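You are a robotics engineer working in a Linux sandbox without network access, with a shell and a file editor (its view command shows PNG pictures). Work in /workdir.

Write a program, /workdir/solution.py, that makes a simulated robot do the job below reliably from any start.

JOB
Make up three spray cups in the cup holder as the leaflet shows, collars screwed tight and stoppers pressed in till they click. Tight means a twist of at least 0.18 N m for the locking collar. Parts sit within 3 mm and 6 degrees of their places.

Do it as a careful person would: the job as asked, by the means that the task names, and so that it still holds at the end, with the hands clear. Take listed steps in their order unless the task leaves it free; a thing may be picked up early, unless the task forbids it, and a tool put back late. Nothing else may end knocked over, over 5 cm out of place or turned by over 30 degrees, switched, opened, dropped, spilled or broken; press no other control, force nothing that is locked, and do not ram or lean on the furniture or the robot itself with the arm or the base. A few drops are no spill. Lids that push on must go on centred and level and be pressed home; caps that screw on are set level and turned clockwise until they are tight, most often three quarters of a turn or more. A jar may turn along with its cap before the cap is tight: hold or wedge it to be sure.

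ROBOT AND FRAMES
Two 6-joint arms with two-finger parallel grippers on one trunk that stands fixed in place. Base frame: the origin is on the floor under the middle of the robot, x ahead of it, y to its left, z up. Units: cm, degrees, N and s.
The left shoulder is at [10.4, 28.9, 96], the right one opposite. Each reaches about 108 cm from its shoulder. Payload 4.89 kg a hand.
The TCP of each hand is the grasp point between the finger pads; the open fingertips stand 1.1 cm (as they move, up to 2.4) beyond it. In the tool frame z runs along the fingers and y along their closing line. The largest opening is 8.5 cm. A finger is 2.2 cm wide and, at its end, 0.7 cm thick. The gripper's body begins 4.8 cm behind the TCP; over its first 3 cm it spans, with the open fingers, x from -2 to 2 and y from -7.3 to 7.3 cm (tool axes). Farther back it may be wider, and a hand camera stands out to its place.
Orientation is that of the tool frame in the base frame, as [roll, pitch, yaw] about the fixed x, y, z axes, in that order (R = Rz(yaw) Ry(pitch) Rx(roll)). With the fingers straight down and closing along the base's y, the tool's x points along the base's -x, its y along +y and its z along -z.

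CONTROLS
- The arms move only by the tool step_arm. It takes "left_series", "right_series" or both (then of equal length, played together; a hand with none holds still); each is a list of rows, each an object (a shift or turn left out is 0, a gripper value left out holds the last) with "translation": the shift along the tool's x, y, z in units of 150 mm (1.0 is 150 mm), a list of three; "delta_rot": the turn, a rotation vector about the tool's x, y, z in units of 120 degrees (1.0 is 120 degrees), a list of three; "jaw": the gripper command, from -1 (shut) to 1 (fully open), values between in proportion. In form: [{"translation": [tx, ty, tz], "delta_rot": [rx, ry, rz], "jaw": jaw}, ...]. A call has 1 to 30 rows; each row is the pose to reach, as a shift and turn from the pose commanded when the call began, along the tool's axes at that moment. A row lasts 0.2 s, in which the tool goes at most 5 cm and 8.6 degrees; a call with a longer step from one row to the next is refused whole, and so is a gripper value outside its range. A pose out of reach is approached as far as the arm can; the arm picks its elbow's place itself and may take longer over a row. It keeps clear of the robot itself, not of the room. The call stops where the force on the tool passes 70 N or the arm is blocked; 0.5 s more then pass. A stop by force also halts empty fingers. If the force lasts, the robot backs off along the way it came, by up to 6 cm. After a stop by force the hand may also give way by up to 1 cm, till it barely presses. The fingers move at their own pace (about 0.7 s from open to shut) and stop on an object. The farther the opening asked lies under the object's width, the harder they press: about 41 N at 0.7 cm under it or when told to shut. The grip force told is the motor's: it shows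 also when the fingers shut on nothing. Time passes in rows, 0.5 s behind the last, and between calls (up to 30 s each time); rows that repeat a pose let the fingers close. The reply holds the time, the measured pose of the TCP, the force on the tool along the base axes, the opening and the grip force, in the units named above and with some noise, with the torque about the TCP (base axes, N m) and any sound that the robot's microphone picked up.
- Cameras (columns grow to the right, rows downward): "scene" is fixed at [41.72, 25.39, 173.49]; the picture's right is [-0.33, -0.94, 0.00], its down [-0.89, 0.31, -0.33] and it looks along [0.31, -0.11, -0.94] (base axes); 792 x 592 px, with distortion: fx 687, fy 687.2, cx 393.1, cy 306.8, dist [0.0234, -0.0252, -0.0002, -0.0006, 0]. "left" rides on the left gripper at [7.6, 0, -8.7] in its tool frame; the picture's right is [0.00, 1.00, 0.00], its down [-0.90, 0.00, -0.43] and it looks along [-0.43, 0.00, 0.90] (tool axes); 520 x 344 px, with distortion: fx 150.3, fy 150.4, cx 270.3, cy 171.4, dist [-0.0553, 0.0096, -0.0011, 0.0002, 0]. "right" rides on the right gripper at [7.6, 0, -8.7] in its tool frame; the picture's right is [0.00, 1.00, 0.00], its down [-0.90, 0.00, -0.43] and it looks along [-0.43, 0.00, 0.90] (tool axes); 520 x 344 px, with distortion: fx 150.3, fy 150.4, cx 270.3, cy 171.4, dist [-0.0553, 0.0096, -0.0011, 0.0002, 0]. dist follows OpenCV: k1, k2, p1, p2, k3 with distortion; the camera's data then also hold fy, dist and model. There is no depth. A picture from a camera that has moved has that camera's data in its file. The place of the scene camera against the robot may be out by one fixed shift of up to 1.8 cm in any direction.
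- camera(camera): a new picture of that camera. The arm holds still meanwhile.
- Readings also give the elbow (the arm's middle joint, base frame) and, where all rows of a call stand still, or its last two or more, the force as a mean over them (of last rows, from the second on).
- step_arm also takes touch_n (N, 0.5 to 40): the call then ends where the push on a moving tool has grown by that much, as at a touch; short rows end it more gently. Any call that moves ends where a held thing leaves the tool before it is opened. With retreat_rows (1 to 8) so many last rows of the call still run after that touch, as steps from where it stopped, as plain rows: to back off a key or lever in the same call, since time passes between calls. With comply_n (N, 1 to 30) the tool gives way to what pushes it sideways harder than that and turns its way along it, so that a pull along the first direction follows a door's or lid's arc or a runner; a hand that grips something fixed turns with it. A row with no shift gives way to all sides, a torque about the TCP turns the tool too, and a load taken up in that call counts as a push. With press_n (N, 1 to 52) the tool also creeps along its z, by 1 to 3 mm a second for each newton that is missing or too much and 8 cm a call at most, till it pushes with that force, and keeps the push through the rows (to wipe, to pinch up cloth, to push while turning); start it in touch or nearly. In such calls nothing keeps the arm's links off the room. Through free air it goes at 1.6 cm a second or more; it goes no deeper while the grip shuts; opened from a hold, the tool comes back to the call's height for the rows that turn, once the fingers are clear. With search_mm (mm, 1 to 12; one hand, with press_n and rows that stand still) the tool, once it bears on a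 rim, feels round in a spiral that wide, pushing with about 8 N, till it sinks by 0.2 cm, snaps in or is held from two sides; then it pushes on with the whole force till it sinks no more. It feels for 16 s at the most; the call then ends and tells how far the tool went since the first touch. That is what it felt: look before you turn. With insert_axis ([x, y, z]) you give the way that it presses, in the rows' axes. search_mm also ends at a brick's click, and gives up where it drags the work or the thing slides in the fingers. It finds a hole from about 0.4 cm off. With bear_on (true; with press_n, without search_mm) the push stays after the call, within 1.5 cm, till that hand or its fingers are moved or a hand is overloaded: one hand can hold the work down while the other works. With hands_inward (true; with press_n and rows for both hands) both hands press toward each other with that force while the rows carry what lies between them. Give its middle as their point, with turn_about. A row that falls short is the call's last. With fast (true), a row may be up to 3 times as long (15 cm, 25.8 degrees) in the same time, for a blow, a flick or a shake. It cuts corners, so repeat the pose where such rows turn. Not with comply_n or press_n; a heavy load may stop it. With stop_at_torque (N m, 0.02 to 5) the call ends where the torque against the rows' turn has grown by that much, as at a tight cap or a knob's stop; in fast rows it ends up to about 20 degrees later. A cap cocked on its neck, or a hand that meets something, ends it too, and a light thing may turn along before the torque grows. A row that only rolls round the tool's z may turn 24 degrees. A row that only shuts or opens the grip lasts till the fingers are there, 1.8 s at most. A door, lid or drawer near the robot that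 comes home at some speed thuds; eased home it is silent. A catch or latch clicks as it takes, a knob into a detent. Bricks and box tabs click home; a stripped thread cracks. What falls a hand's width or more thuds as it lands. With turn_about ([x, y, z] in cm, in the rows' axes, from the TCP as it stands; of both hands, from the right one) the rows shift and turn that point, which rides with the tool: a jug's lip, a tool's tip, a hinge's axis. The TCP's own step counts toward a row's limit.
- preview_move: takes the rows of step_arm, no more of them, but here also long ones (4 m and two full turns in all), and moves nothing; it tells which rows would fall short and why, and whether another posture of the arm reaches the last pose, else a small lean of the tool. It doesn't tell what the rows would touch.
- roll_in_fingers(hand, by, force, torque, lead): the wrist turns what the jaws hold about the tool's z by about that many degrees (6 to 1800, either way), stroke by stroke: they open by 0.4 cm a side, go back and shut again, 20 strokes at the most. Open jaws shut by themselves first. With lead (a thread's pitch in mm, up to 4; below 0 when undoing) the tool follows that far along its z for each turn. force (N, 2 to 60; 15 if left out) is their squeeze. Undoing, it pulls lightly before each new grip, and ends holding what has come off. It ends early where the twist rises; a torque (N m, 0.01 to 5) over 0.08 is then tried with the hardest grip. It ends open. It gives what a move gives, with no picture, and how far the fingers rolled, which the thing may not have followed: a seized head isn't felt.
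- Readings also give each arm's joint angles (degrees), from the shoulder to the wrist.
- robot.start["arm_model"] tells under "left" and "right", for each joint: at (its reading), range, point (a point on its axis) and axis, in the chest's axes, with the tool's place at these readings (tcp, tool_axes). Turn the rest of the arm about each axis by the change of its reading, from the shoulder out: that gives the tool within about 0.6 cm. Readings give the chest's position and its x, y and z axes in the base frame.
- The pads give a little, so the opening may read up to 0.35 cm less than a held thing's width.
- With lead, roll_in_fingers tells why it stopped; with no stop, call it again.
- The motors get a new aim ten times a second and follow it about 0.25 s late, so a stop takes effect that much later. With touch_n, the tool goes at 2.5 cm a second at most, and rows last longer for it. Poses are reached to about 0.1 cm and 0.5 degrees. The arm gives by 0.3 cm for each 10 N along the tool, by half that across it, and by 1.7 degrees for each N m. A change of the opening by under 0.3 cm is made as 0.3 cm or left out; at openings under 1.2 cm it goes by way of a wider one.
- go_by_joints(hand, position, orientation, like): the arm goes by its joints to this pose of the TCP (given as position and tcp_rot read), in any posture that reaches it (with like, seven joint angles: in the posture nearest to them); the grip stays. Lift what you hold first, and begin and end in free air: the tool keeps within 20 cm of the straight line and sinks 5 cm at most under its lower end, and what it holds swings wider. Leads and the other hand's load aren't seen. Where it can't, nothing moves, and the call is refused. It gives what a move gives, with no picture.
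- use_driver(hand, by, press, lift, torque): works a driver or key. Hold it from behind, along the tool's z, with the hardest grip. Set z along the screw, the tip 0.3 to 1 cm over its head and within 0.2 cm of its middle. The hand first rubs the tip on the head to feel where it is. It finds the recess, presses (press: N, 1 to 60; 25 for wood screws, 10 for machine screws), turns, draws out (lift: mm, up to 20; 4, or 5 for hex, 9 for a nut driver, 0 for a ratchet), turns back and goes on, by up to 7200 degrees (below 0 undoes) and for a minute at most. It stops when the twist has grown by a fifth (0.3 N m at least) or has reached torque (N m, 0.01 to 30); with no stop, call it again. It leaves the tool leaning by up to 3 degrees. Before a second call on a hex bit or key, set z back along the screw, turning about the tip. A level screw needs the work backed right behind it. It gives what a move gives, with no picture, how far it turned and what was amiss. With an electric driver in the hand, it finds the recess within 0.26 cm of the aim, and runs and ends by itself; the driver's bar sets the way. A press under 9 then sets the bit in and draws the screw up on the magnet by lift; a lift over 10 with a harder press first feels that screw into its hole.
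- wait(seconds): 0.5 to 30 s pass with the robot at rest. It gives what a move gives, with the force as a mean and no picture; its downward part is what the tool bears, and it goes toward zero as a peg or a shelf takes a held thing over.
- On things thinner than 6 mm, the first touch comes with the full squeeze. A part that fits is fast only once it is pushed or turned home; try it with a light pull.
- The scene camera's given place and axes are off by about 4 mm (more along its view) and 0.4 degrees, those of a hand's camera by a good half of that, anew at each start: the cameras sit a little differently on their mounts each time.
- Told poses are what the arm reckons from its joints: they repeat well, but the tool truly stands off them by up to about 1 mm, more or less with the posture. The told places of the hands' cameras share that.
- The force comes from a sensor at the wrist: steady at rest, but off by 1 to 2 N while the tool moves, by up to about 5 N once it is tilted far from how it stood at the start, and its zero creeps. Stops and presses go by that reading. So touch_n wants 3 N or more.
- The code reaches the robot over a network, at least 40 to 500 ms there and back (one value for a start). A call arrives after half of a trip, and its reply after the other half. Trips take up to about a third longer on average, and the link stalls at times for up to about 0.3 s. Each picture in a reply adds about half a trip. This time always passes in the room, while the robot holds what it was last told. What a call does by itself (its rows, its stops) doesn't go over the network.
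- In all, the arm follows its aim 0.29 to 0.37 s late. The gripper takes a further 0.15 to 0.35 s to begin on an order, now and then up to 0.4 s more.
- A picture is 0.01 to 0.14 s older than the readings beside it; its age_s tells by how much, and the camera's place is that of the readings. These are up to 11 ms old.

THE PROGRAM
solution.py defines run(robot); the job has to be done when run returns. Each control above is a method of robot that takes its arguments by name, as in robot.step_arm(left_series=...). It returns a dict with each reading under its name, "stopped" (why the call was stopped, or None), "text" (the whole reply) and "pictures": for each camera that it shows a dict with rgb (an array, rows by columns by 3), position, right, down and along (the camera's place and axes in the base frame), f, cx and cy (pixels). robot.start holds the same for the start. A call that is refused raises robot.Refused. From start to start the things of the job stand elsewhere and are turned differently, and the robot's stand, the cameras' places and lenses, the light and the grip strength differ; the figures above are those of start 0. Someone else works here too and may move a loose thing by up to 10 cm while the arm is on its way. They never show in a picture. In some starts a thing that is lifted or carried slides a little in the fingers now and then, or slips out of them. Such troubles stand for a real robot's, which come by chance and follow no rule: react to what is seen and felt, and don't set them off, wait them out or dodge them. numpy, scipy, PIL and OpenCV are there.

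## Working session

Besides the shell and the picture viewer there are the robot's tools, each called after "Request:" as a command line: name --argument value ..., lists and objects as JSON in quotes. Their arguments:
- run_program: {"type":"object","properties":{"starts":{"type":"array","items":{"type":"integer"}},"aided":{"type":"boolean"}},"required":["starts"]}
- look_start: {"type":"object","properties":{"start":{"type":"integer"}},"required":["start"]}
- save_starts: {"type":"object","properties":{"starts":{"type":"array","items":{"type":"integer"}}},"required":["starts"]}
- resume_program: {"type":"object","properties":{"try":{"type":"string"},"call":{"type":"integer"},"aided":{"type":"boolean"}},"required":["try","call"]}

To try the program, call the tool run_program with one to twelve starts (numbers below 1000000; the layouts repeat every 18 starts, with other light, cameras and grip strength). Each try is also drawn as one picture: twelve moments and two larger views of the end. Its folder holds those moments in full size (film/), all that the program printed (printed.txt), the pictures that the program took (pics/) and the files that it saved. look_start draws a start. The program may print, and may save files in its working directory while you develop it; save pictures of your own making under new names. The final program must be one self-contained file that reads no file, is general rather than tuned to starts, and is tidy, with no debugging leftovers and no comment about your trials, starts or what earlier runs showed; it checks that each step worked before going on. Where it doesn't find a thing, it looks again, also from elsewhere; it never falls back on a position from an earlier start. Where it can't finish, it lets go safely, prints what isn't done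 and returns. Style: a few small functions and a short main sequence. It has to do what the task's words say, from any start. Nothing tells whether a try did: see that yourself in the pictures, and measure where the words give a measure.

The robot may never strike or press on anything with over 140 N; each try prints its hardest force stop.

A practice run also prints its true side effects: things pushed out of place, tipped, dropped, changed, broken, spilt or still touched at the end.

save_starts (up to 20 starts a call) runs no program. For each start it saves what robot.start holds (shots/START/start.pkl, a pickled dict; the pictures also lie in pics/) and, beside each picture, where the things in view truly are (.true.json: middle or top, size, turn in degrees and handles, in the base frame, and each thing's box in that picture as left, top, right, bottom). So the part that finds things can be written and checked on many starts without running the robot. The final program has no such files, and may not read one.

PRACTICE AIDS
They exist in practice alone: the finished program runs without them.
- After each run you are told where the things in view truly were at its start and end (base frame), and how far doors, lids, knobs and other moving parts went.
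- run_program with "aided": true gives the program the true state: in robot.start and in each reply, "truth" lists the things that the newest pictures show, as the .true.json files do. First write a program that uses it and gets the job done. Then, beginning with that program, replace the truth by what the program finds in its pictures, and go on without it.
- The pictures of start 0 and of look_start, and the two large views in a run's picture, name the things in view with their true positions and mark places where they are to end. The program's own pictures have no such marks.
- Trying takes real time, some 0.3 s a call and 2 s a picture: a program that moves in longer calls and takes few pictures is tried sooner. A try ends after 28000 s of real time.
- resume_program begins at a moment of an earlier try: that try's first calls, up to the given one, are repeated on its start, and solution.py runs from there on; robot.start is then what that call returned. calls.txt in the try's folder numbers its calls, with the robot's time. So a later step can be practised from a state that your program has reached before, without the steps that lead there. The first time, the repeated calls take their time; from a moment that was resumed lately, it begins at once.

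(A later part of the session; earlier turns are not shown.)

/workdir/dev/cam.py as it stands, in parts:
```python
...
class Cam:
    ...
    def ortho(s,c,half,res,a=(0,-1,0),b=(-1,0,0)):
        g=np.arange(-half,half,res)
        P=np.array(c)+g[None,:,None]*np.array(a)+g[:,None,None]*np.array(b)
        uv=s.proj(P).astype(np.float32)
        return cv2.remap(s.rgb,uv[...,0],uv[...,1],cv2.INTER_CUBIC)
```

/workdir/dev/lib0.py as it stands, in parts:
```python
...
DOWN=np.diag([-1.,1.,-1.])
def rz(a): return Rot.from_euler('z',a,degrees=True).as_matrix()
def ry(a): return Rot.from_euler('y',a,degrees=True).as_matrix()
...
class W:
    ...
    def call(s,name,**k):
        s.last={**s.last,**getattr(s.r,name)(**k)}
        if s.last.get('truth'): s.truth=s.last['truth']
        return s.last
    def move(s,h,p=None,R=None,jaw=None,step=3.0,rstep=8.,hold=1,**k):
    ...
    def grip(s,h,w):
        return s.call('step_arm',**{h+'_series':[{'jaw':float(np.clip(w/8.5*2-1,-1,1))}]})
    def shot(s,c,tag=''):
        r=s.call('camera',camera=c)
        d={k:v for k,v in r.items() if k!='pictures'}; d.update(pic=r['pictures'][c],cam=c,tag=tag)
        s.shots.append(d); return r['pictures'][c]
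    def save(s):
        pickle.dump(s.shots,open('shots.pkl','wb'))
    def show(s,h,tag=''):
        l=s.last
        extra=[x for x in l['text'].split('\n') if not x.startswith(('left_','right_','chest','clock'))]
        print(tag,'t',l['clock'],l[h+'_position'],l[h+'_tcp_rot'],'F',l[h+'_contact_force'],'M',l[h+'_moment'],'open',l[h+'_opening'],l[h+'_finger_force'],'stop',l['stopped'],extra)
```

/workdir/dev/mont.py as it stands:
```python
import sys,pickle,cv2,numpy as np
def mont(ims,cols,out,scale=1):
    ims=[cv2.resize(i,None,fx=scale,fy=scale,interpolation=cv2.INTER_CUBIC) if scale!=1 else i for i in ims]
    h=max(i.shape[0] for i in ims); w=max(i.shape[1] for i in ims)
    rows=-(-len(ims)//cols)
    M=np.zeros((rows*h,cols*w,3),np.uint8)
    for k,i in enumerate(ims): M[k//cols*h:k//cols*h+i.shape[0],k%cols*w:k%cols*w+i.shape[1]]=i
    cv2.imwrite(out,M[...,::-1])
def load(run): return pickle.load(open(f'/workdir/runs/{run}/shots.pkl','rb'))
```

View /workdir/pics/a.png

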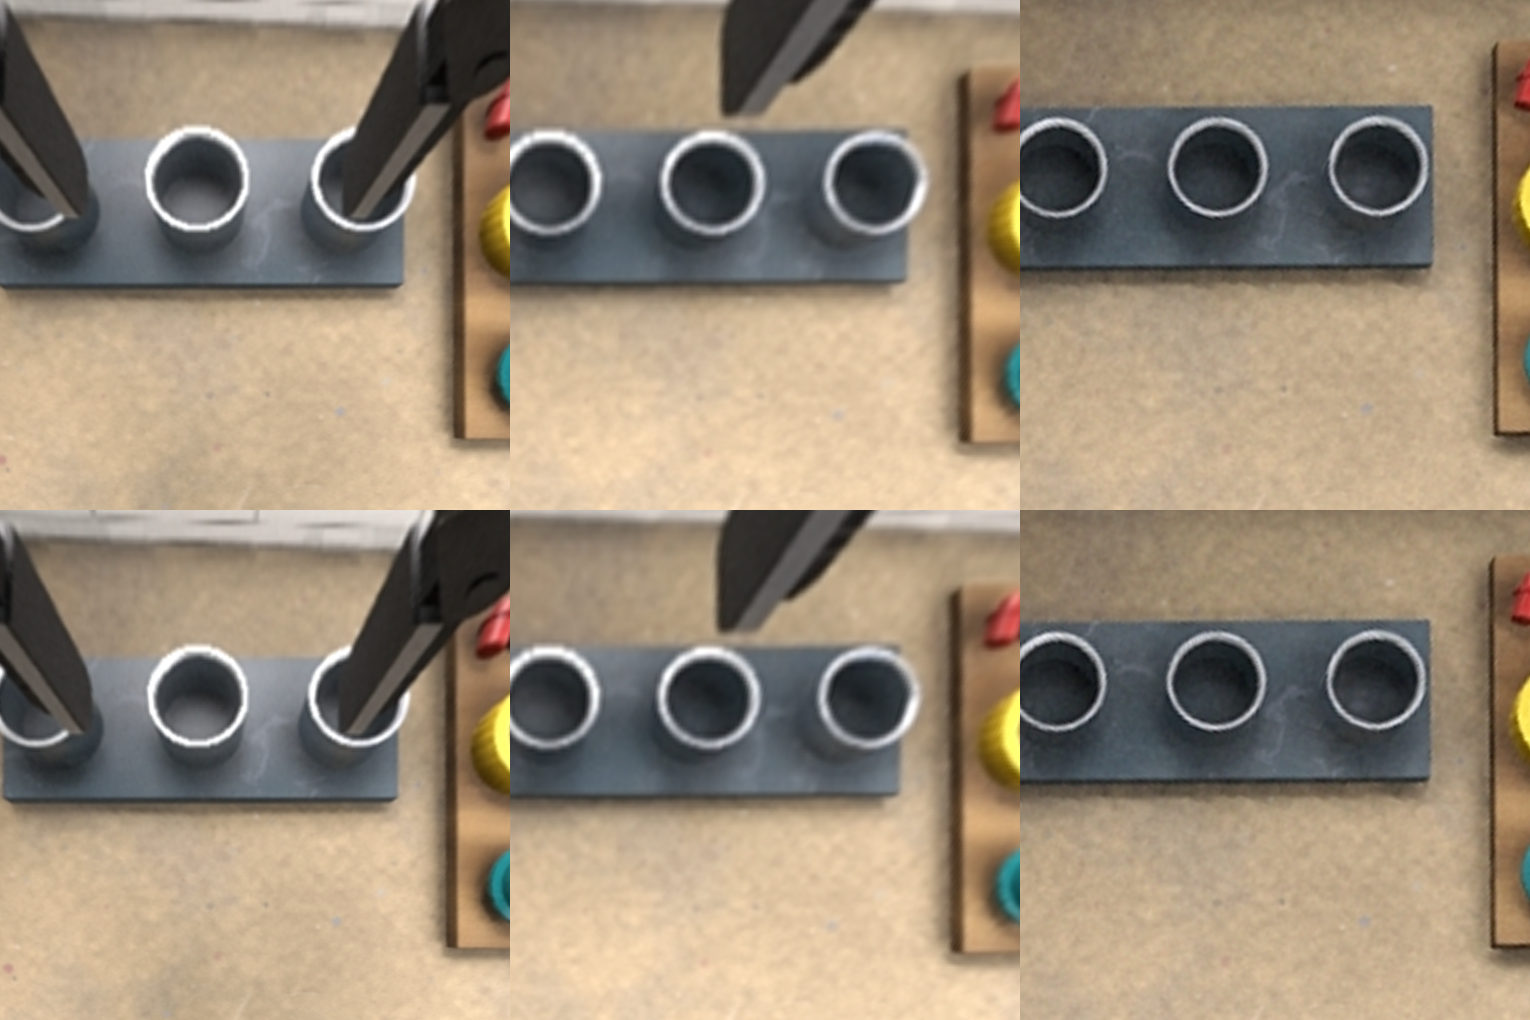

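```bash
cd /workdir; cat > dev/e2.py <<'E'
def showpart(w,h,xy,z,op,tag,extra=False):
    w.move(h,[xy[0],xy[1],92],DOWN,jaw=op); w.move(h,[xy[0],xy[1],z+3]); w.move(h,[xy[0],xy[1],z],step=1.5); w.shot(h,tag+' pre')
    w.grip(h,0); w.show(h,tag); w.shot(h,tag+' grip')
    w.move(h,[xy[0],xy[1],95]); w.shot(h,tag+' up'); w.show(h,tag)
    w.move(h,[62,xy[1],125],ry(-40)@DOWN,step=4.5)
    w.move(h,[52,20,142],ry(-108)@DOWN,step=4.5); w.shot('scene',tag+' side')
    if extra:
        w.move(h,[54,20,144],ry(-150)@DOWN,step=4.5); w.shot('scene',tag+' under')
        w.move(h,[52,20,142],ry(-108)@DOWN,step=4.5)
    w.move(h,[62,xy[1],125],ry(-40)@DOWN,step=4.5)
    w.move(h,[xy[0],xy[1],95],DOWN,step=4.5); w.move(h,[xy[0],xy[1],z+1]); w.move(h,[xy[0],xy[1],z+.05],step=.5); w.grip(h,op); w.move(h,[xy[0],xy[1],95])
def run(robot):
    w=W(robot)
    w.move('right',[50,-40,105])
    showpart(w,'left',[71.1,37.5],83.3,7.5,'cup',True)
    showpart(w,'left',[83.2,37.0],83.2,7.5,'liner',True)
    w.move('left',[50,45,105])
    showpart(w,'right',[72.7,-19.5],80.5,4,'lid',True)
    showpart(w,'right',[81.3,-19.5],77.9,7.5,'collar',True)
    showpart(w,'right',[88.3,-19.5],79.5,4,'stopper',False)
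    w.save()
E
cat dev/lib0.py dev/e2.py > solution.py
```

```text
(no output)
```

Request:
run_program --starts '[0]'

```text
start 0: the program ran to its end; ended at 159 s after 99 calls; force stops 0; side effects: none; picture: runs/005_start0/film.png
truly, at the start (base frame, cm): outer cup middle [74.8, 45.2, 78.8], turned -90.0 degrees; cup liner middle [83.2, 45.1, 78.6], turned -90.0 degrees; strainer lid middle [72.7, -10.7, 77.0], turned -90.0 degrees; outer cup middle [71.1, 37.5, 78.8], turned 26.0 degrees; cup liner middle [83.2, 37.0, 78.6], turned -90.0 degrees; strainer lid middle [72.7, -19.5, 77.0], turned -90.0 degrees; outer cup middle [73.5, 25.3, 78.8], turned 21.0 degrees; cup liner middle [85.8, 26.6, 78.6], turned 65.0 degrees; strainer lid middle [69.5, -28.7, 77.0], turned -21.0 degrees; locking collar middle [81.3, -10.7, 76.0], turned -90.0 degrees; spout stopper middle [88.0, -8.7, 76.1], turned 167.0 degrees; locking collar middle [81.3, -19.5, 76.0], turned -90.0 degrees; spout stopper middle [88.3, -19.5, 76.4], turned -90.0 degrees; locking collar middle [79.4, -27.9, 76.0], turned 180.0 degrees; spout stopper middle [88.3, -28.3, 76.4], turned -90.0 degrees; cup board middle [79.0, 37.1, 74.6], turned -90.0 degrees
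truly, at the end (base frame, cm): outer cup middle [74.8, 45.2, 78.8], turned -90.0 degrees; cup liner middle [83.2, 45.1, 78.6], turned -90.0 degrees; strainer lid middle [72.7, -10.7, 77.0], turned -90.0 degrees; outer cup middle [71.1, 37.4, 78.8], turned 26.0 degrees; cup liner middle [83.3, 37.0, 78.6], turned -90.0 degrees; strainer lid middle [72.8, -19.5, 77.0], turned -90.0 degrees; outer cup middle [73.5, 25.3, 78.8], turned 21.0 degrees; cup liner middle [85.8, 26.6, 78.6], turned 65.0 degrees; strainer lid middle [69.5, -28.7, 77.0], turned -21.0 degrees; locking collar middle [81.3, -10.7, 76.0], turned -90.0 degrees; spout stopper middle [88.0, -8.5, 76.1], turned 117.0 degrees; locking collar middle [81.3, -19.5, 76.0], turned -90.0 degrees; spout stopper middle [88.3, -19.5, 76.4], turned -90.0 degrees; locking collar middle [79.4, -27.9, 76.0], turned 180.0 degrees; spout stopper middle [88.3, -28.3, 76.4], turned -90.0 degrees; lid board middle [79.9, -19.5, 75.0], turned -90.0 degrees
cup t 10.0 [71.07, 37.5, 83.33] [180.0, 0.0, -180.0] F [0.3, -0.2, -0.1] M [0.06, 0.05, 0.02] open 4.97 40.5 stop None ["left joints allow a turn about the tool's z of: [160.0, -180.0]"]
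cup t 11.9 [71.16, 37.48, 94.92] [180.0, 0.0, -179.9] F [0.2, 0.2, -0.4] M [-0.02, 0.03, 0.0] open 4.97 40.5 stop None ['taken']
liner t 40.1 [83.22, 37.0, 83.34] [180.0, 0.1, 179.9] F [0.0, 0.3, 3.0] M [-0.02, 0.04, 0.02] open 4.16 37.2 stop None ["left joints allow a turn about the tool's z of: [160.0, -180.0]"]
liner t 42.0 [83.19, 36.99, 94.87] [-179.9, 0.1, 179.9] F [0.4, 0.5, -0.2] M [-0.06, 0.08, 0.01] open 4.16 37.1 stop None ['taken']
lid t 75.3 [72.69, -19.5, 80.54] [-179.9, 0.1, 179.9] F [-0.1, -0.1, 0.8] M [0.03, -0.01, 0.03] open 1.73 41.0 stop None ["right joints allow a turn about the tool's z of: [160.0, -180.0]"]
lid t 77.6 [72.67, -19.54, 94.95] [-179.9, 0.1, 179.9] F [0.3, -1.0, 0.3] M [0.13, 0.04, -0.01] open 1.73 40.9 stop None ['taken']
collar t 106.5 [81.29, -19.56, 77.92] [179.9, 0.0, -179.9] F [0.4, -0.2, 0.2] M [0.03, 0.05, 0.02] open 5.8 40.8 stop None ["right joints allow a turn about the tool's z of: [160.0, -180.0]"]
collar t 108.7 [81.27, -19.42, 95.03] [179.9, 0.0, -179.9] F [-0.1, 0.1, -0.2] M [-0.02, 0.0, -0.01] open 5.8 40.7 stop None ['taken']
stopper t 137.5 [88.31, -19.51, 79.55] [179.9, 0.0, 180.0] F [-0.2, -0.1, 0.0] M [0.01, -0.02, 0.01] open 1.4 40.5 stop None ["right joints allow a turn about the tool's z of: [160.0, -180.0]"]
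stopper t 139.8 [88.33, -19.54, 94.94] [179.9, -0.1, 180.0] F [0.2, -0.5, 0.0] M [0.07, 0.05, 0.0] open 1.4 40.3 stop None ['taken']
```

```bash
cd /workdir; python3 -c "
import sys; sys.path.insert(0,'dev')
from mont import *; from cam import *
from scipy.spatial.transform import Rotation as Rot
S=load('005_start0')
ims=[]
for s in S:
    if s['cam']=='scene':
        h='left' if s['tag'].split()[0] in('cup','liner') else 'right'
        c=Cam(s['pic']); p=np.array(s[h+'_position']); R=Rot.from_euler('xyz',s[h+'_tcp_rot'],degrees=True).as_matrix()
        print(s['tag'],p,s[h+'_tcp_rot'])
        off={'cup':4.5,'liner':4.5}.get(s['tag'].split()[0],3)
        if 'side' in s['tag']: ims.append(c.ortho(p+off*R[:,2],5,0.02,R[:,1],R[:,2]))
        else: ims.append(c.ortho(p+off*R[:,2],5,0.02,c.R[0],c.R[1]))
mont(ims,3,'pics/a.png')
mont([s['pic']['rgb'][100:300,170:370] for s in S if s['cam']!='scene'],6,'pics/b.png',1.3)
"
```

```text
cup side [ 51.99  20.09 142.05] [0.4, 72.0, 0.1]
cup under [ 54.07  19.95 143.94] [-0.4, 30.1, -0.1]
liner side [ 52.    19.99 142.03] [0.0, 71.7, 0.2]
liner under [ 53.98  19.98 143.9 ] [-0.1, 30.3, -0.1]
lid side [ 51.92  19.95 142.1 ] [0.7, 72.1, 1.0]
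lid under [ 53.69  19.9  143.67] [-0.2, 36.3, -0.3]
collar side [ 52.08  19.98 142.  ] [0.6, 71.8, 0.2]
collar under [ 53.74  19.9  143.71] [-0.4, 35.4, 0.1]
stopper side [ 52.17  19.98 142.01] [0.2, 71.9, 0.0]
```

View /workdir/pics/a.png

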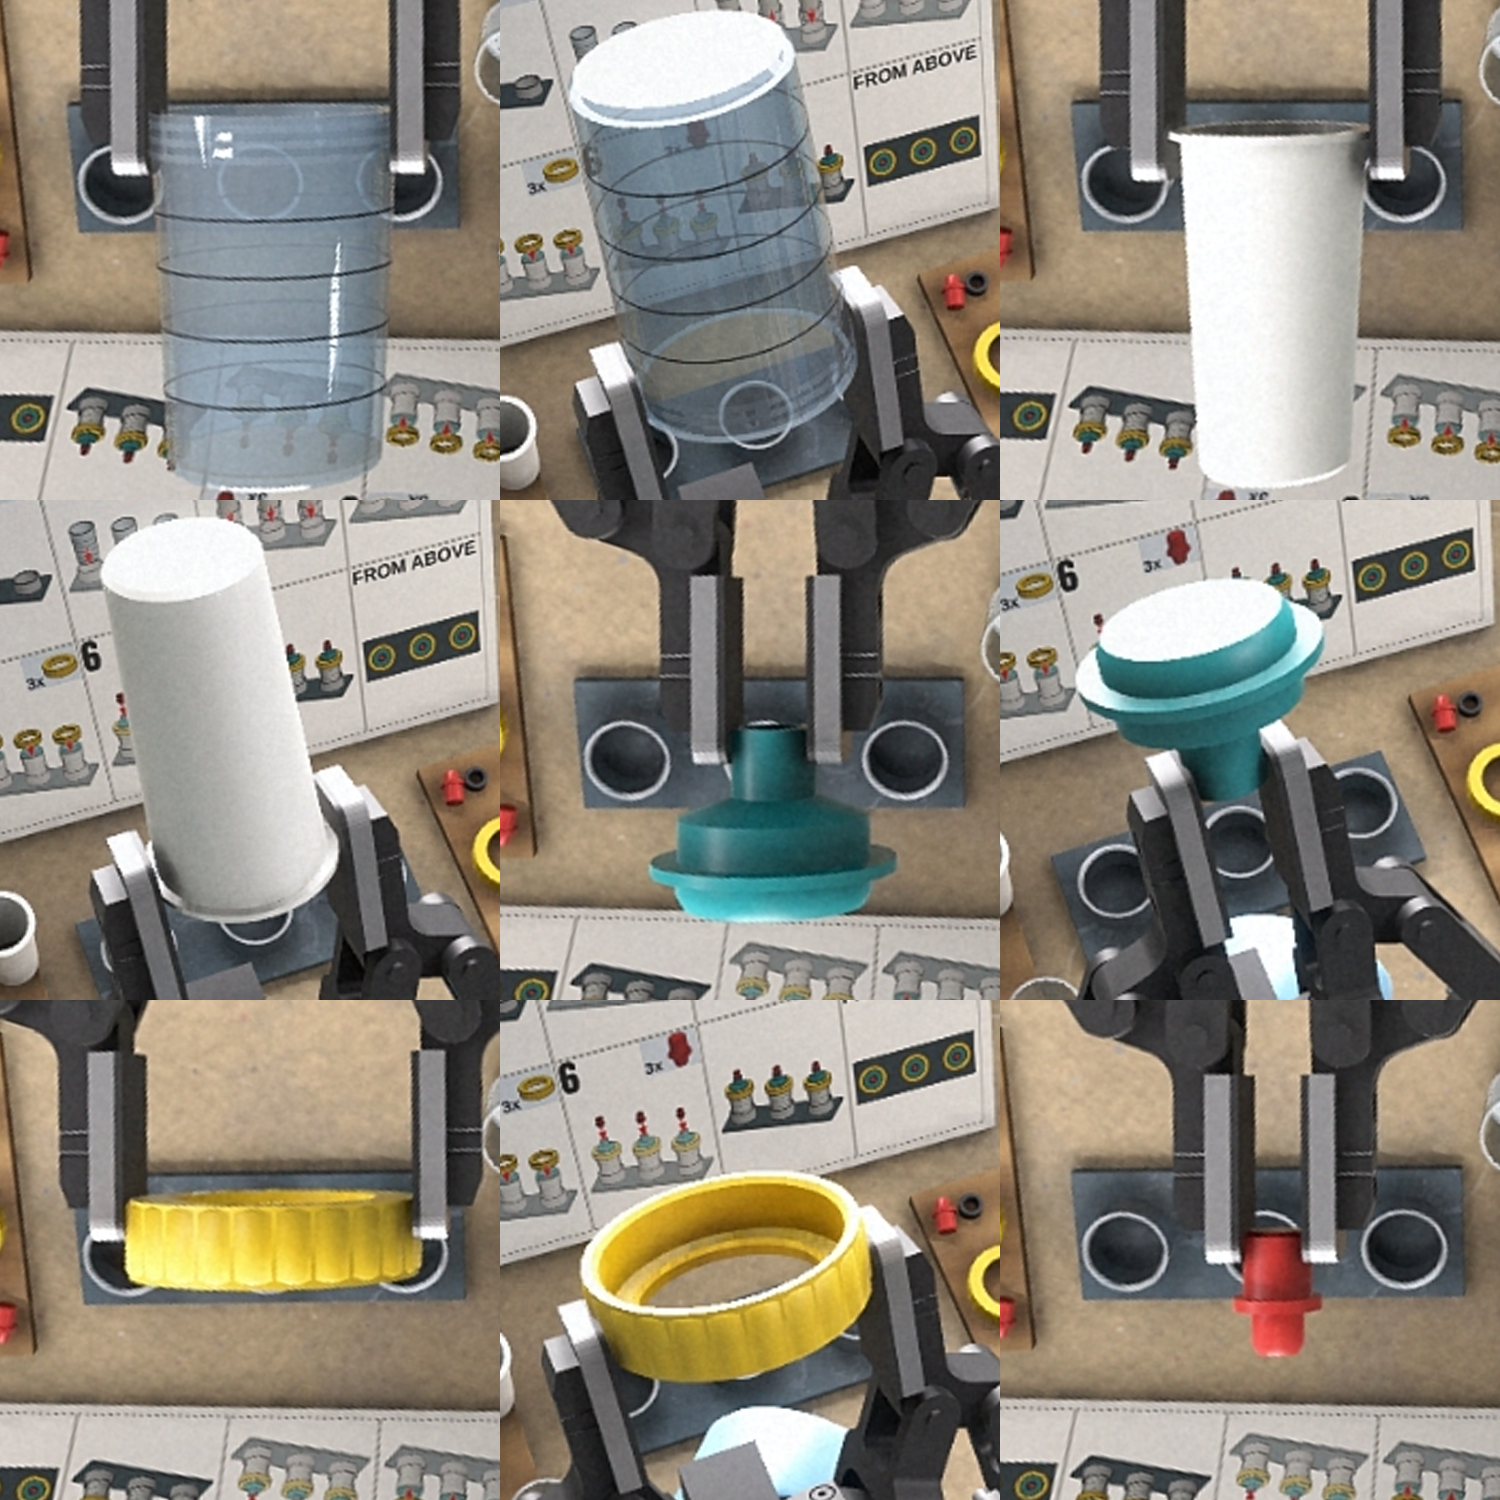

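View /workdir/pics/b.png

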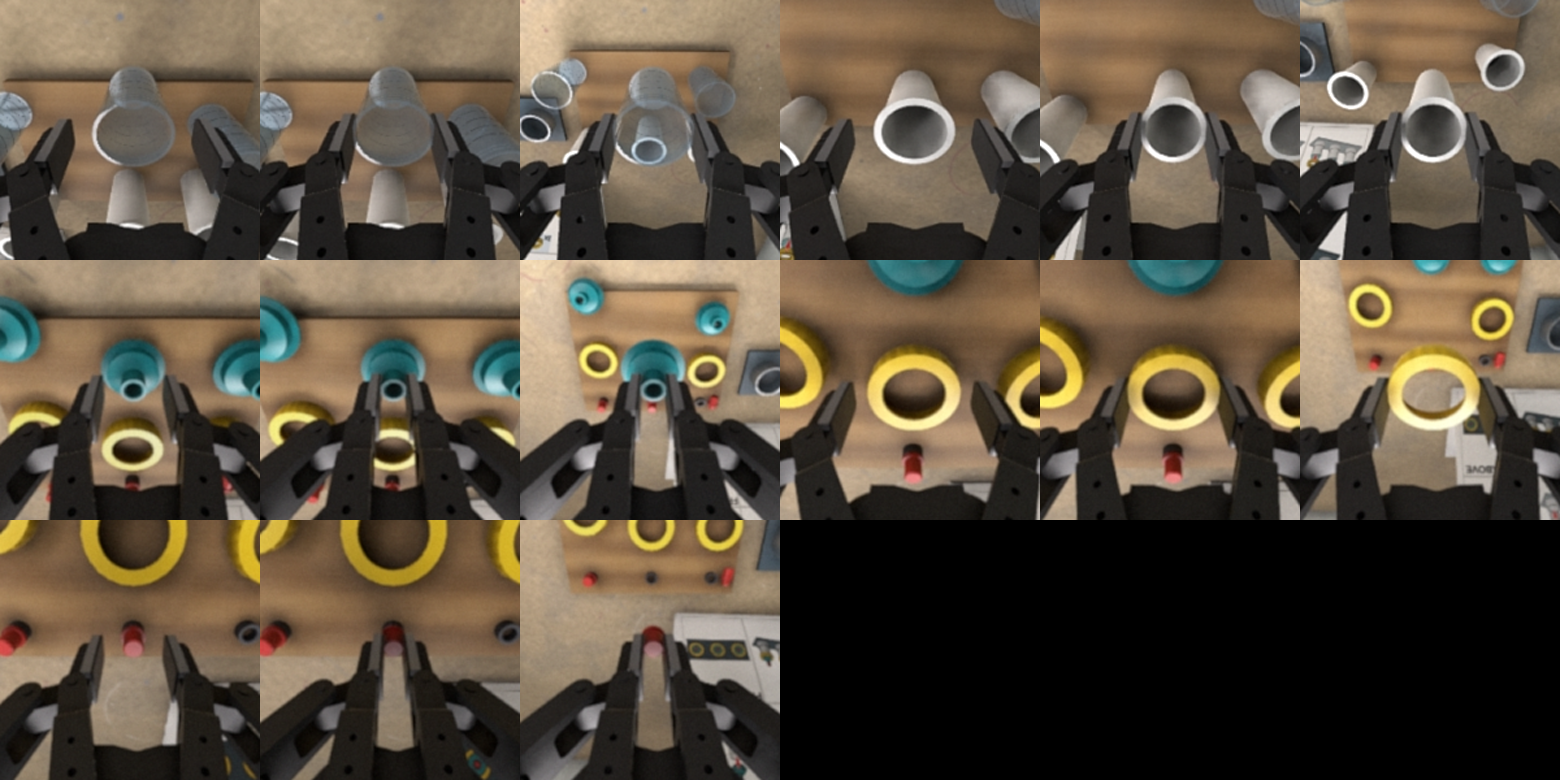

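```bash
cd /workdir; cat >> dev/lib0.py <<'E'
def near(w,name,xy):
    c=[t for t in w.truth if t['name']==name]
    t=min(c,key=lambda t:np.hypot(t['centre'][0]-xy[0],t['centre'][1]-xy[1]))
    return t
def st(w,xy,tag=''):
    print('   ',tag,[(t['name'][-5:],t['centre'],t['yaw'],t['tilt']) for t in w.truth if np.hypot(t['centre'][0]-xy[0],t['centre'][1]-xy[1])<3])
def pick(w,h,xy,z,op,shut=0):
    w.move(h,[xy[0],xy[1],93],DOWN,jaw=op,step=4); w.move(h,[xy[0],xy[1],z+3]); w.move(h,[xy[0],xy[1],z],step=1.5)
    w.grip(h,shut); w.move(h,[xy[0],xy[1],95])
E
sed -i "s/if not x.startswith(('left_','right_','chest','clock'))/if not x.startswith(('left_','right_','chest','clock','left j','right j','taken'))/" dev/lib0.py
cat > dev/e3.py <<'E'
def run(robot):
    w=W(robot)
    w.move('right',[50,-40,105])
    H=np.array([82.85,9.1]); h='left'
    pick(w,h,[71.1,37.5],83.3,7.5)
    w.move(h,[*H,95]); w.move(h,[*H,86.2]); w.show(h,'above')
    w.move(h,[*H,81.5],step=.3,touch_n=5); w.show(h,'cup touch'); w.shot(h); st(w,H)
    w.grip(h,7); w.move(h,[*H,93]); w.shot(h); st(w,H,'released')
    H=np.array(near(w,'outer cup',H)['centre'][:2]); top=near(w,'outer cup',H)['foot_top_z'][1]; print(H,top)
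    pick(w,h,[83.2,37.0],83.5,7.5,4.4); w.show(h,'liner held')
    w.move(h,[*H,95]); w.move(h,[*H,top+3.5]); w.show(h,'above')
    w.move(h,[*H,top+1],step=.2,touch_n=4); w.show(h,'liner touch'); w.shot(h); st(w,H)
    w.grip(h,7); w.show(h);w.move(h,[*H,93]); w.shot(h); st(w,H,'released')
    w.move(h,[60,40,100]); h='right'
    pick(w,h,[72.7,-19.5],80.3,4)
    w.move(h,[*H,95]); w.move(h,[*H,top+6]); w.show(h,'above')
    w.move(h,[*H,top+3],step=.15,touch_n=4); w.show(h,'lid touch'); w.shot(h); st(w,H)
    for f in (10,20,30):
        w.call('step_arm',right_series=[{}]*8,press_n=f); w.show(h,f'press {f}'); st(w,H)
    w.grip(h,4); w.show(h);w.move(h,[*H,93]); w.shot(h); st(w,H,'released')
    pick(w,h,[81.3,-19.5],77.6,7.5)
    w.move(h,[*H,95]); w.move(h,[*H,top+4.5]); w.show(h,'above')
    w.move(h,[*H,top+0.5],step=.15,touch_n=4); w.show(h,'collar touch'); w.shot(h); st(w,H)
    w.save()
E
cat dev/lib0.py dev/e3.py > solution.py
```

```text
(no output)
```

Request:
run_program --starts '[0]' --aided true

```text
start 0: the program ran to its end; ended at 103 s after 52 calls; force stops 0; side effects: cp collar2 is still touched; picture: runs/006_start0/film.png
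truly, at the start (base frame, cm): outer cup middle [74.8, 45.2, 78.8], turned -90.0 degrees; cup liner middle [83.2, 45.1, 78.6], turned -90.0 degrees; strainer lid middle [72.7, -10.7, 77.0], turned -90.0 degrees; outer cup middle [71.1, 37.5, 78.8], turned 26.0 degrees; cup liner middle [83.2, 37.0, 78.6], turned -90.0 degrees; strainer lid middle [72.7, -19.5, 77.0], turned -90.0 degrees; outer cup middle [73.5, 25.3, 78.8], turned 21.0 degrees; cup liner middle [85.8, 26.6, 78.6], turned 65.0 degrees; strainer lid middle [69.5, -28.7, 77.0], turned -21.0 degrees; locking collar middle [81.3, -10.7, 76.0], turned -90.0 degrees; spout stopper middle [88.0, -8.7, 76.1], turned 167.0 degrees; locking collar middle [81.3, -19.5, 76.0], turned -90.0 degrees; spout stopper middle [88.3, -19.5, 76.4], turned -90.0 degrees; locking collar middle [79.4, -27.9, 76.0], turned 180.0 degrees; spout stopper middle [88.3, -28.3, 76.4], turned -90.0 degrees; cup board middle [79.0, 37.1, 74.6], turned -90.0 degrees
truly, at the end (base frame, cm): outer cup middle [74.8, 45.2, 78.8], turned -90.0 degrees; cup liner middle [83.2, 45.1, 78.6], turned -90.0 degrees; strainer lid middle [72.7, -10.7, 77.0], turned -90.0 degrees; outer cup middle [82.9, 8.9, 78.6], turned 25.0 degrees; cup liner middle [83.0, 8.9, 78.9], turned -89.0 degrees; strainer lid middle [82.9, 8.8, 83.9], turned -87.0 degrees; outer cup middle [73.5, 25.3, 78.8], turned 21.0 degrees; cup liner middle [85.8, 26.6, 78.6], turned 65.0 degrees; strainer lid middle [69.5, -28.7, 77.0], turned -21.0 degrees; locking collar middle [81.3, -10.7, 76.0], turned -90.0 degrees; spout stopper middle [88.0, -8.5, 76.1], turned 117.0 degrees; locking collar middle [82.7, 8.5, 83.2], turned -90.0 degrees; spout stopper middle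 [88.3, -19.5, 76.4], turned -90.0 degrees; locking collar middle [79.4, -27.9, 76.0], turned -180.0 degrees; spout stopper middle [88.3, -28.3, 76.4], turned -90.0 degrees; cup holder middle [82.9, 9.0, 75.7], turned -90.0 degrees
; the commanded pose now lies on the row's line, as far along as the tool got ["stopped in row 11 (right hand): the force on the tool changed by as much as was asked; the commanded pose now lies on the row's line, as far along as the tool got"]
     [('r cup', [82.9, 9.1, 78.6], 26.0, 0), ('liner', [82.9, 9.1, 78.9], -90.0, 0), ('r lid', [82.4, 8.4, 84.1], -90.0, 1), ('older', [82.9, 9.0, 75.7], -90.0, 0)]
press 10 t 70.0 [82.35, 8.37, 87.44] [179.8, 0.9, 179.9] F [-0.1, -0.3, 10.4] M [-0.16, 0.04, 0.0] open 1.73 41.1 stop None []
     [('r cup', [82.8, 9.1, 78.6], 26.0, 0), ('liner', [82.9, 9.1, 78.9], -90.0, 0), ('r lid', [82.4, 8.4, 84.1], -90.0, 0), ('older', [82.9, 9.0, 75.7], -90.0, 0)]
press 20 t 72.3 [82.37, 8.42, 87.42] [179.5, 1.0, 179.9] F [-2.3, 0.8, 20.0] M [-0.09, 0.12, -0.01] open 1.73 41.0 stop None []
     [('r cup', [82.9, 9.1, 78.6], 26.0, 0), ('liner', [82.9, 9.1, 78.9], -90.0, 0), ('r lid', [82.5, 8.4, 84.1], -90.0, 0), ('older', [82.9, 9.0, 75.7], -90.0, 0)]
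press 30 t 74.6 [82.39, 8.45, 87.29] [179.4, 1.5, 179.9] F [-1.1, 0.8, 29.1] M [-0.1, 0.02, 0.0] open 1.73 41.2 stop None []
     [('r cup', [82.9, 9.1, 78.6], 26.0, 0), ('liner', [82.9, 9.1, 78.9], -90.0, 0), ('r lid', [82.5, 8.5, 84.1], -90.0, 1), ('older', [82.9, 9.0, 75.7], -90.0, 0)]
 t 77.0 [82.43, 8.42, 87.29] [179.4, 1.5, 179.9] F [-0.1, 0.0, 0.1] M [0.0, -0.02, 0.0] open 4.0 0.1 stop None []
    released [('r cup', [82.9, 9.1, 78.6], 26.0, 0), ('liner', [82.9, 9.1, 78.9], -90.0, 0), ('r lid', [82.8, 9.0, 83.9], -88.0, 19), ('older', [82.9, 9.0, 75.7], -90.0, 0)]
above t 92.3 [82.43, 6.65, 90.85] [179.5, 0.1, 179.9] F [0.4, -0.2, 0.3] M [0.03, 0.05, 0.02] open 5.8 41.3 stop None ['right hand out of reach, approached as far as the arm can: row 3 (row 3: joint 3 at its end (1 is at the shoulder); short by 2.4 cm and 0.0 degrees)']
collar touch t 102.6 [82.73, 8.49, 84.86] [179.4, 0.2, 180.0] F [0.9, -0.2, 1.3] M [0.05, 0.1, 0.02] open 5.8 40.6 stop stopped in row 16 (right hand): the force on the tool changed by as much as was asked; the commanded pose now lies on the row's line, as far along as the tool got ["stopped in row 16 (right hand): the force on the tool changed by as much as was asked; the commanded pose now lies on the row's line, as far along as the tool got"]
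     [('r cup', [82.9, 8.9, 78.6], 25.0, 0), ('liner', [83.0, 8.9, 78.9], -89.0, 0), ('r lid', [82.9, 8.8, 83.9], -87.0, 13), ('ollar', [82.7, 8.5, 83.2], -90.0, 1), ('older', [82.9, 9.0, 75.7], -90.0, 0)]
```

```bash
cd /workdir; cut -c1-260 runs/006_start0/printed.txt | head -20; cat runs/006_start0/calls.txt | cut -c1-150 | tail -32
```

```text
above t 16.0 [82.82, 9.1, 86.22] [180.0, 0.0, -180.0] F [0.2, -0.1, -0.4] M [0.04, 0.05, 0.01] open 4.97 40.7 stop None []
cup touch t 19.1 [82.81, 9.07, 83.14] [180.0, 0.0, -180.0] F [0.4, 0.4, 0.7] M [-0.08, 0.07, 0.03] open 4.97 40.6 stop stopped in row 13 (left hand): the force on the tool changed by as much as was asked; the commanded pose now lies on the row's line, as far a
     [('r cup', [82.8, 9.1, 78.6], 26.0, 0), ('older', [82.9, 9.0, 75.7], -90.0, 0)]
    released [('r cup', [82.8, 9.1, 78.6], 26.0, 0), ('older', [82.9, 9.0, 75.7], -90.0, 0)]
[82.8  9.1] 82.2
liner held t 31.0 [83.15, 37.03, 94.94] [180.0, 0.0, -180.0] F [0.1, 0.1, -0.5] M [0.0, 0.03, 0.01] open 4.6 5.5 stop None []
above t 35.6 [82.78, 9.09, 85.69] [180.0, 0.0, -180.0] F [0.0, 0.0, 0.5] M [0.01, 0.0, 0.02] open 4.6 5.4 stop None []
liner touch t 38.3 [82.81, 9.09, 84.38] [180.0, 0.0, -180.0] F [-0.3, 0.0, 1.8] M [-0.01, -0.03, 0.02] open 4.39 12.2 stop stopped in row 10 (left hand): the force on the tool changed by as much as was asked; the commanded pose now lies on the row's line, as f
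     [('r cup', [82.8, 9.1, 78.6], 26.0, 0), ('liner', [82.8, 9.0, 79.3], -90.0, 0), ('older', [82.9, 9.0, 75.7], -90.0, 0)]
 t 40.0 [82.79, 9.09, 84.33] [180.0, 0.0, -180.0] F [-0.3, 0.1, -0.2] M [-0.01, -0.03, 0.02] open 7.04 0.1 stop None []
    released [('r cup', [82.9, 9.1, 78.6], 26.0, 0), ('liner', [82.9, 9.1, 78.9], -90.0, 0), ('older', [82.9, 9.0, 75.7], -90.0, 0)]
above t 59.0 [81.93, 7.23, 91.95] [179.4, 0.5, 179.9] F [0.0, -0.3, 0.6] M [0.04, -0.02, 0.01] open 1.73 40.5 stop None ['right hand out of reach, approached as far as the arm can: row 2 (row 2: joint 3 at its end (1 is at the shoulder); short by 1.7 cm and 0.
lid touch t 67.5 [82.37, 8.37, 87.46] [179.6, 0.6, 179.9] F [0.0, 0.1, 0.9] M [-0.03, 0.0, 0.01] open 1.73 41.1 stop stopped in row 11 (right hand): the force on the tool changed by as much as was asked; the commanded pose now lies on the row's line, as far al
     [('r cup', [82.9, 9.1, 78.6], 26.0, 0), ('liner', [82.9, 9.1, 78.9], -90.0, 0), ('r lid', [82.4, 8.4, 84.1], -90.0, 1), ('older', [82.9, 9.0, 75.7], -90.0, 0)]
press 10 t 70.0 [82.35, 8.37, 87.44] [179.8, 0.9, 179.9] F [-0.1, -0.3, 10.4] M [-0.16, 0.04, 0.0] open 1.73 41.1 stop None []
     [('r cup', [82.8, 9.1, 78.6], 26.0, 0), ('liner', [82.9, 9.1, 78.9], -90.0, 0), ('r lid', [82.4, 8.4, 84.1], -90.0, 0), ('older', [82.9, 9.0, 75.7], -90.0, 0)]
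press 20 t 72.3 [82.37, 8.42, 87.42] [179.5, 1.0, 179.9] F [-2.3, 0.8, 20.0] M [-0.09, 0.12, -0.01] open 1.73 41.0 stop None []
     [('r cup', [82.9, 9.1, 78.6], 26.0, 0), ('liner', [82.9, 9.1, 78.9], -90.0, 0), ('r lid', [82.5, 8.4, 84.1], -90.0, 0), ('older', [82.9, 9.0, 75.7], -90.0, 0)]
press 30 t 74.6 [82.39, 8.45, 87.29] [179.4, 1.5, 179.9] F [-1.1, 0.8, 29.1] M [-0.1, 0.02, 0.0] open 1.73 41.2 stop None []
     [('r cup', [82.9, 9.1, 78.6], 26.0, 0), ('liner', [82.9, 9.1, 78.9], -90.0, 0), ('r lid', [82.5, 8.5, 84.1], -90.0, 1), ('older', [82.9, 9.0, 75.7], -90.0, 0)]
21 38.3 s step_arm
22 38.4 s camera
23 40.0 s step_arm
24 41.5 s step_arm
25 41.6 s camera
26 45.4 s step_arm
27 48.3 s step_arm
28 50.0 s step_arm
29 51.5 s step_arm
30 53.3 s step_arm
31 55.2 s step_arm
32 57.9 s step_arm
33 59.0 s step_arm
34 64.6 s step_arm
35 67.5 s step_arm
36 67.6 s camera
37 70.0 s step_arm
38 72.3 s step_arm
39 74.6 s step_arm
40 77.0 s step_arm
41 78.0 s step_arm
42 78.1 s camera
43 80.7 s step_arm
44 82.6 s step_arm
45 84.0 s step_arm
46 86.1 s step_arm
47 88.2 s step_arm
48 90.7 s step_arm
49 92.3 s step_arm
50 98.8 s step_arm
51 102.6 s step_arm
52 102.7 s camera
```

```bash
cd /workdir; python3 - <<'E'
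s=open('dev/lib0.py').read()
s=s.replace("'stop',l['stopped'],extra)","[x[:130] for x in extra])")
open('dev/lib0.py','w').write(s)
E
cat > dev/e3.py <<'E'
def run(robot):
    w=W(robot)
    w.move('right',[50,-40,105])
    H=np.array([82.9,0.2]); h='left'; top=82.2
    pick(w,h,[71.1,37.5],83.3,7.5)
    w.move(h,[*H,95]); w.move(h,[*H,86.2])
    w.move(h,[*H,81.5],step=.3,touch_n=5); w.show(h,'cup touch')
    w.grip(h,7); w.move(h,[*H,93]); w.shot(h); st(w,H,'released')
    pick(w,h,[83.2,37.0],83.5,7.5,4.2); w.show(h,'liner held')
    w.move(h,[*H,95]); w.move(h,[*H,top+3.5])
    w.move(h,[*H,top+1],step=.2,touch_n=4); w.show(h,'liner touch')
    w.grip(h,7); w.move(h,[*H,93]); w.shot(h); st(w,H,'released')
    w.move(h,[60,40,100]); h='right'
    pick(w,h,[72.7,-19.5],80.3,4)
    w.move(h,[*H,95]); w.move(h,[*H,top+6]); w.show(h,'above')
    w.move(h,[*H,top+3],step=.15,touch_n=4); w.show(h,'lid touch'); w.shot(h); st(w,H)
    for f in (10,20,30):
        w.call('step_arm',right_series=[{}]*8,press_n=f); w.show(h,f'press {f}'); st(w,H)
    w.grip(h,4); w.move(h,[*H,93]); w.shot(h); st(w,H,'released')
    pick(w,h,[81.3,-19.5],77.6,7.5)
    w.move(h,[*H,95]); w.move(h,[*H,top+4.5],rz(90)@DOWN); w.show(h,'above')
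    w.move(h,[*H,top+0.5],step=.15,touch_n=4); w.show(h,'collar touch'); w.shot(h); st(w,H)
    w.save()
E
cat dev/lib0.py dev/e3.py > solution.py
```

```text
(no output)
```

Request:
run_program --starts '[0]' --aided true

```text
start 0: the program ran to its end; ended at 102 s after 48 calls; force stops 0; side effects: cp collar2 is still touched; picture: runs/007_start0/film.png
truly, at the start (base frame, cm): outer cup middle [74.8, 45.2, 78.8], turned -90.0 degrees; cup liner middle [83.2, 45.1, 78.6], turned -90.0 degrees; strainer lid middle [72.7, -10.7, 77.0], turned -90.0 degrees; outer cup middle [71.1, 37.5, 78.8], turned 26.0 degrees; cup liner middle [83.2, 37.0, 78.6], turned -90.0 degrees; strainer lid middle [72.7, -19.5, 77.0], turned -90.0 degrees; outer cup middle [73.5, 25.3, 78.8], turned 21.0 degrees; cup liner middle [85.8, 26.6, 78.6], turned 65.0 degrees; strainer lid middle [69.5, -28.7, 77.0], turned -21.0 degrees; locking collar middle [81.3, -10.7, 76.0], turned -90.0 degrees; spout stopper middle [88.0, -8.7, 76.1], turned 167.0 degrees; locking collar middle [81.3, -19.5, 76.0], turned -90.0 degrees; spout stopper middle [88.3, -19.5, 76.4], turned -90.0 degrees; locking collar middle [79.4, -27.9, 76.0], turned 180.0 degrees; spout stopper middle [88.3, -28.3, 76.4], turned -90.0 degrees; cup board middle [79.0, 37.1, 74.6], turned -90.0 degrees
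truly, at the end (base frame, cm): outer cup middle [74.8, 45.2, 78.8], turned -90.0 degrees; cup liner middle [83.2, 45.1, 78.6], turned -90.0 degrees; strainer lid middle [72.7, -10.7, 77.0], turned -90.0 degrees; outer cup middle [75.2, 33.8, 78.8], turned 31.0 degrees; cup liner middle [82.9, 0.2, 78.4], turned -90.0 degrees; strainer lid middle [83.0, 0.3, 82.9], turned -90.0 degrees; outer cup middle [73.5, 25.3, 78.8], turned 21.0 degrees; cup liner middle [85.8, 26.6, 78.6], turned 65.0 degrees; strainer lid middle [69.5, -28.7, 77.0], turned -21.0 degrees; locking collar middle [81.3, -10.7, 76.0], turned -90.0 degrees; spout stopper middle [88.0, -8.5, 76.1], turned 117.0 degrees; locking collar middle [82.9, 0.2, 81.6], turned 0.0 degrees; spout stopper middle [88.3, -19.5, 76.4], turned -90.0 degrees; locking collar middle [79.4, -27.9, 76.0], turned 180.0 degrees; spout stopper middle [88.3, -28.3, 76.4], turned -90.0 degrees; cup holder middle [82.9, 9.0, 75.7], turned -90.0 degrees
cup touch t 20.3 [82.9, 0.12, 81.55] [180.0, 0.0, -180.0] F [0.1, -0.1, 0.0] M [0.04, 0.02, 0.01] open 0.0 31.2 []
    released []
liner held t 35.0 [83.16, 37.0, 94.96] [180.0, 0.0, -180.0] F [-0.2, 0.2, 0.0] M [-0.02, -0.02, 0.0] open 4.49 9.1 []
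liner touch t 43.7 [82.94, 0.2, 83.42] [180.0, 0.0, -180.0] F [0.3, 0.2, 0.6] M [-0.01, 0.08, 0.03] open 4.49 9.3 ["stopped in row 14 (left hand): the force on the tool changed by as much as was asked; the commanded pose now lies on the row's lin"]
    released [('liner', [82.9, 0.2, 78.4], -90.0, 0)]
above t 64.7 [82.9, 0.19, 88.22] [-179.9, 0.0, 180.0] F [0.0, -0.2, 0.3] M [0.03, -0.01, 0.02] open 1.73 40.9 []
lid touch t 68.8 [82.87, 0.2, 86.24] [-179.9, -0.1, 180.0] F [0.2, -0.4, 1.2] M [0.04, 0.08, 0.04] open 1.73 41.1 ["stopped in row 17 (right hand): the force on the tool changed by as much as was asked; the commanded pose now lies on the row's li"]
     [('liner', [82.9, 0.2, 78.4], -90.0, 0), ('r lid', [82.8, 0.2, 82.9], -90.0, 0)]
press 10 t 71.3 [82.92, 0.2, 86.24] [180.0, 0.0, 180.0] F [-1.4, -1.5, 9.8] M [0.06, 0.07, 0.03] open 1.73 40.8 []
     [('liner', [82.9, 0.2, 78.4], -90.0, 0), ('r lid', [82.9, 0.2, 82.9], -90.0, 0)]
press 20 t 73.6 [82.97, 0.23, 85.1] [-179.9, 0.1, 180.0] F [-3.4, -2.4, 14.9] M [-0.01, 0.16, 0.02] open 1.73 41.4 []
     [('liner', [82.9, 0.2, 78.0], -90.0, 0), ('r lid', [82.9, 0.2, 82.2], -90.0, 0)]
press 30 t 76.0 [82.98, 0.24, 84.65] [180.0, 0.2, 180.0] F [-5.2, -3.4, 29.6] M [-0.01, 0.29, 0.03] open 1.73 40.6 []
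     [('liner', [82.9, 0.2, 77.9], -90.0, 0), ('r lid', [82.9, 0.3, 81.9], -90.0, 0)]
    released [('liner', [82.9, 0.2, 78.4], -90.0, 0), ('r lid', [83.0, 0.3, 82.9], -90.0, 0)]
above t 96.2 [82.92, 0.23, 86.74] [-180.0, 0.1, -90.2] F [0.1, -0.2, 0.1] M [0.05, 0.01, 0.0] open 5.8 40.9 []
collar touch t 102.1 [82.95, 0.17, 83.18] [-180.0, 0.2, -90.3] F [0.7, -0.4, 0.4] M [0.06, 0.09, 0.02] open 5.8 40.0 ["stopped in row 27 (right hand): the force on the tool changed by as much as was asked; the commanded pose now lies on the row's li"]
     [('liner', [82.9, 0.2, 78.4], -90.0, 0), ('r lid', [83.0, 0.3, 82.9], -90.0, 0), ('ollar', [82.9, 0.2, 81.6], 0.0, 0)]
```

```bash
cd /workdir; cut -c1-230 runs/007_start0/printed.txt | head -9; tail -3 runs/007_start0/calls.txt
```

```text
cup touch t 20.3 [82.9, 0.12, 81.55] [180.0, 0.0, -180.0] F [0.1, -0.1, 0.0] M [0.04, 0.02, 0.01] open 0.0 31.2 []
    released []
liner held t 35.0 [83.16, 37.0, 94.96] [180.0, 0.0, -180.0] F [-0.2, 0.2, 0.0] M [-0.02, -0.02, 0.0] open 4.49 9.1 []
liner touch t 43.7 [82.94, 0.2, 83.42] [180.0, 0.0, -180.0] F [0.3, 0.2, 0.6] M [-0.01, 0.08, 0.03] open 4.49 9.3 ["stopped in row 14 (left hand): the force on the tool changed by as much as was asked; the commanded pose now lies 
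    released [('liner', [82.9, 0.2, 78.4], -90.0, 0)]
above t 64.7 [82.9, 0.19, 88.22] [-179.9, 0.0, 180.0] F [0.0, -0.2, 0.3] M [0.03, -0.01, 0.02] open 1.73 40.9 []
lid touch t 68.8 [82.87, 0.2, 86.24] [-179.9, -0.1, 180.0] F [0.2, -0.4, 1.2] M [0.04, 0.08, 0.04] open 1.73 41.1 ["stopped in row 17 (right hand): the force on the tool changed by as much as was asked; the commanded pose now lies
     [('liner', [82.9, 0.2, 78.4], -90.0, 0), ('r lid', [82.8, 0.2, 82.9], -90.0, 0)]
press 10 t 71.3 [82.92, 0.2, 86.24] [180.0, 0.0, 180.0] F [-1.4, -1.5, 9.8] M [0.06, 0.07, 0.03] open 1.73 40.8 []
46 96.2 s step_arm
47 102.1 s step_arm
48 102.2 s camera
```

```bash
cd /workdir; cat >> dev/lib0.py <<'E'
def pickn(w,h,name,xy,z,op,shut=0):
    w.move(h,[xy[0],xy[1],90],DOWN,jaw=op,step=4.5,hold=0)
    while 1:
        xy=near(w,name,xy)['centre'][:2]
        w.move(h,[xy[0],xy[1],z+3.5],step=4.5,hold=0)
        if np.hypot(*(np.array(near(w,name,xy)['centre'][:2])-xy))<.3: break
    w.move(h,[xy[0],xy[1],z],step=2)
    w.grip(h,shut); w.move(h,[xy[0],xy[1],94],step=4.5,hold=0)
E
python3 - <<'E'
s=open('dev/e3.py').read()
s=s.replace("pick(w,h,[71.1","pickn(w,h,'outer cup',[71.1").replace("pick(w,h,[83.2","pickn(w,h,'cup liner',[83.2").replace("pick(w,h,[72.7","pickn(w,h,'strainer lid',[72.7").replace("pick(w,h,[81.3","pickn(w,h,'locking collar',[81.3")
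s=s.replace("w.move(h,[*H,95]);","w.move(h,[*H,94],step=4.5,hold=0);").replace("(10,20,30)","(5,10,20,30)").replace("[{}]*8","[{}]*5")
open('dev/e3.py','w').write(s)
E
cat dev/lib0.py dev/e3.py > solution.py
```

```text
(no output)
```

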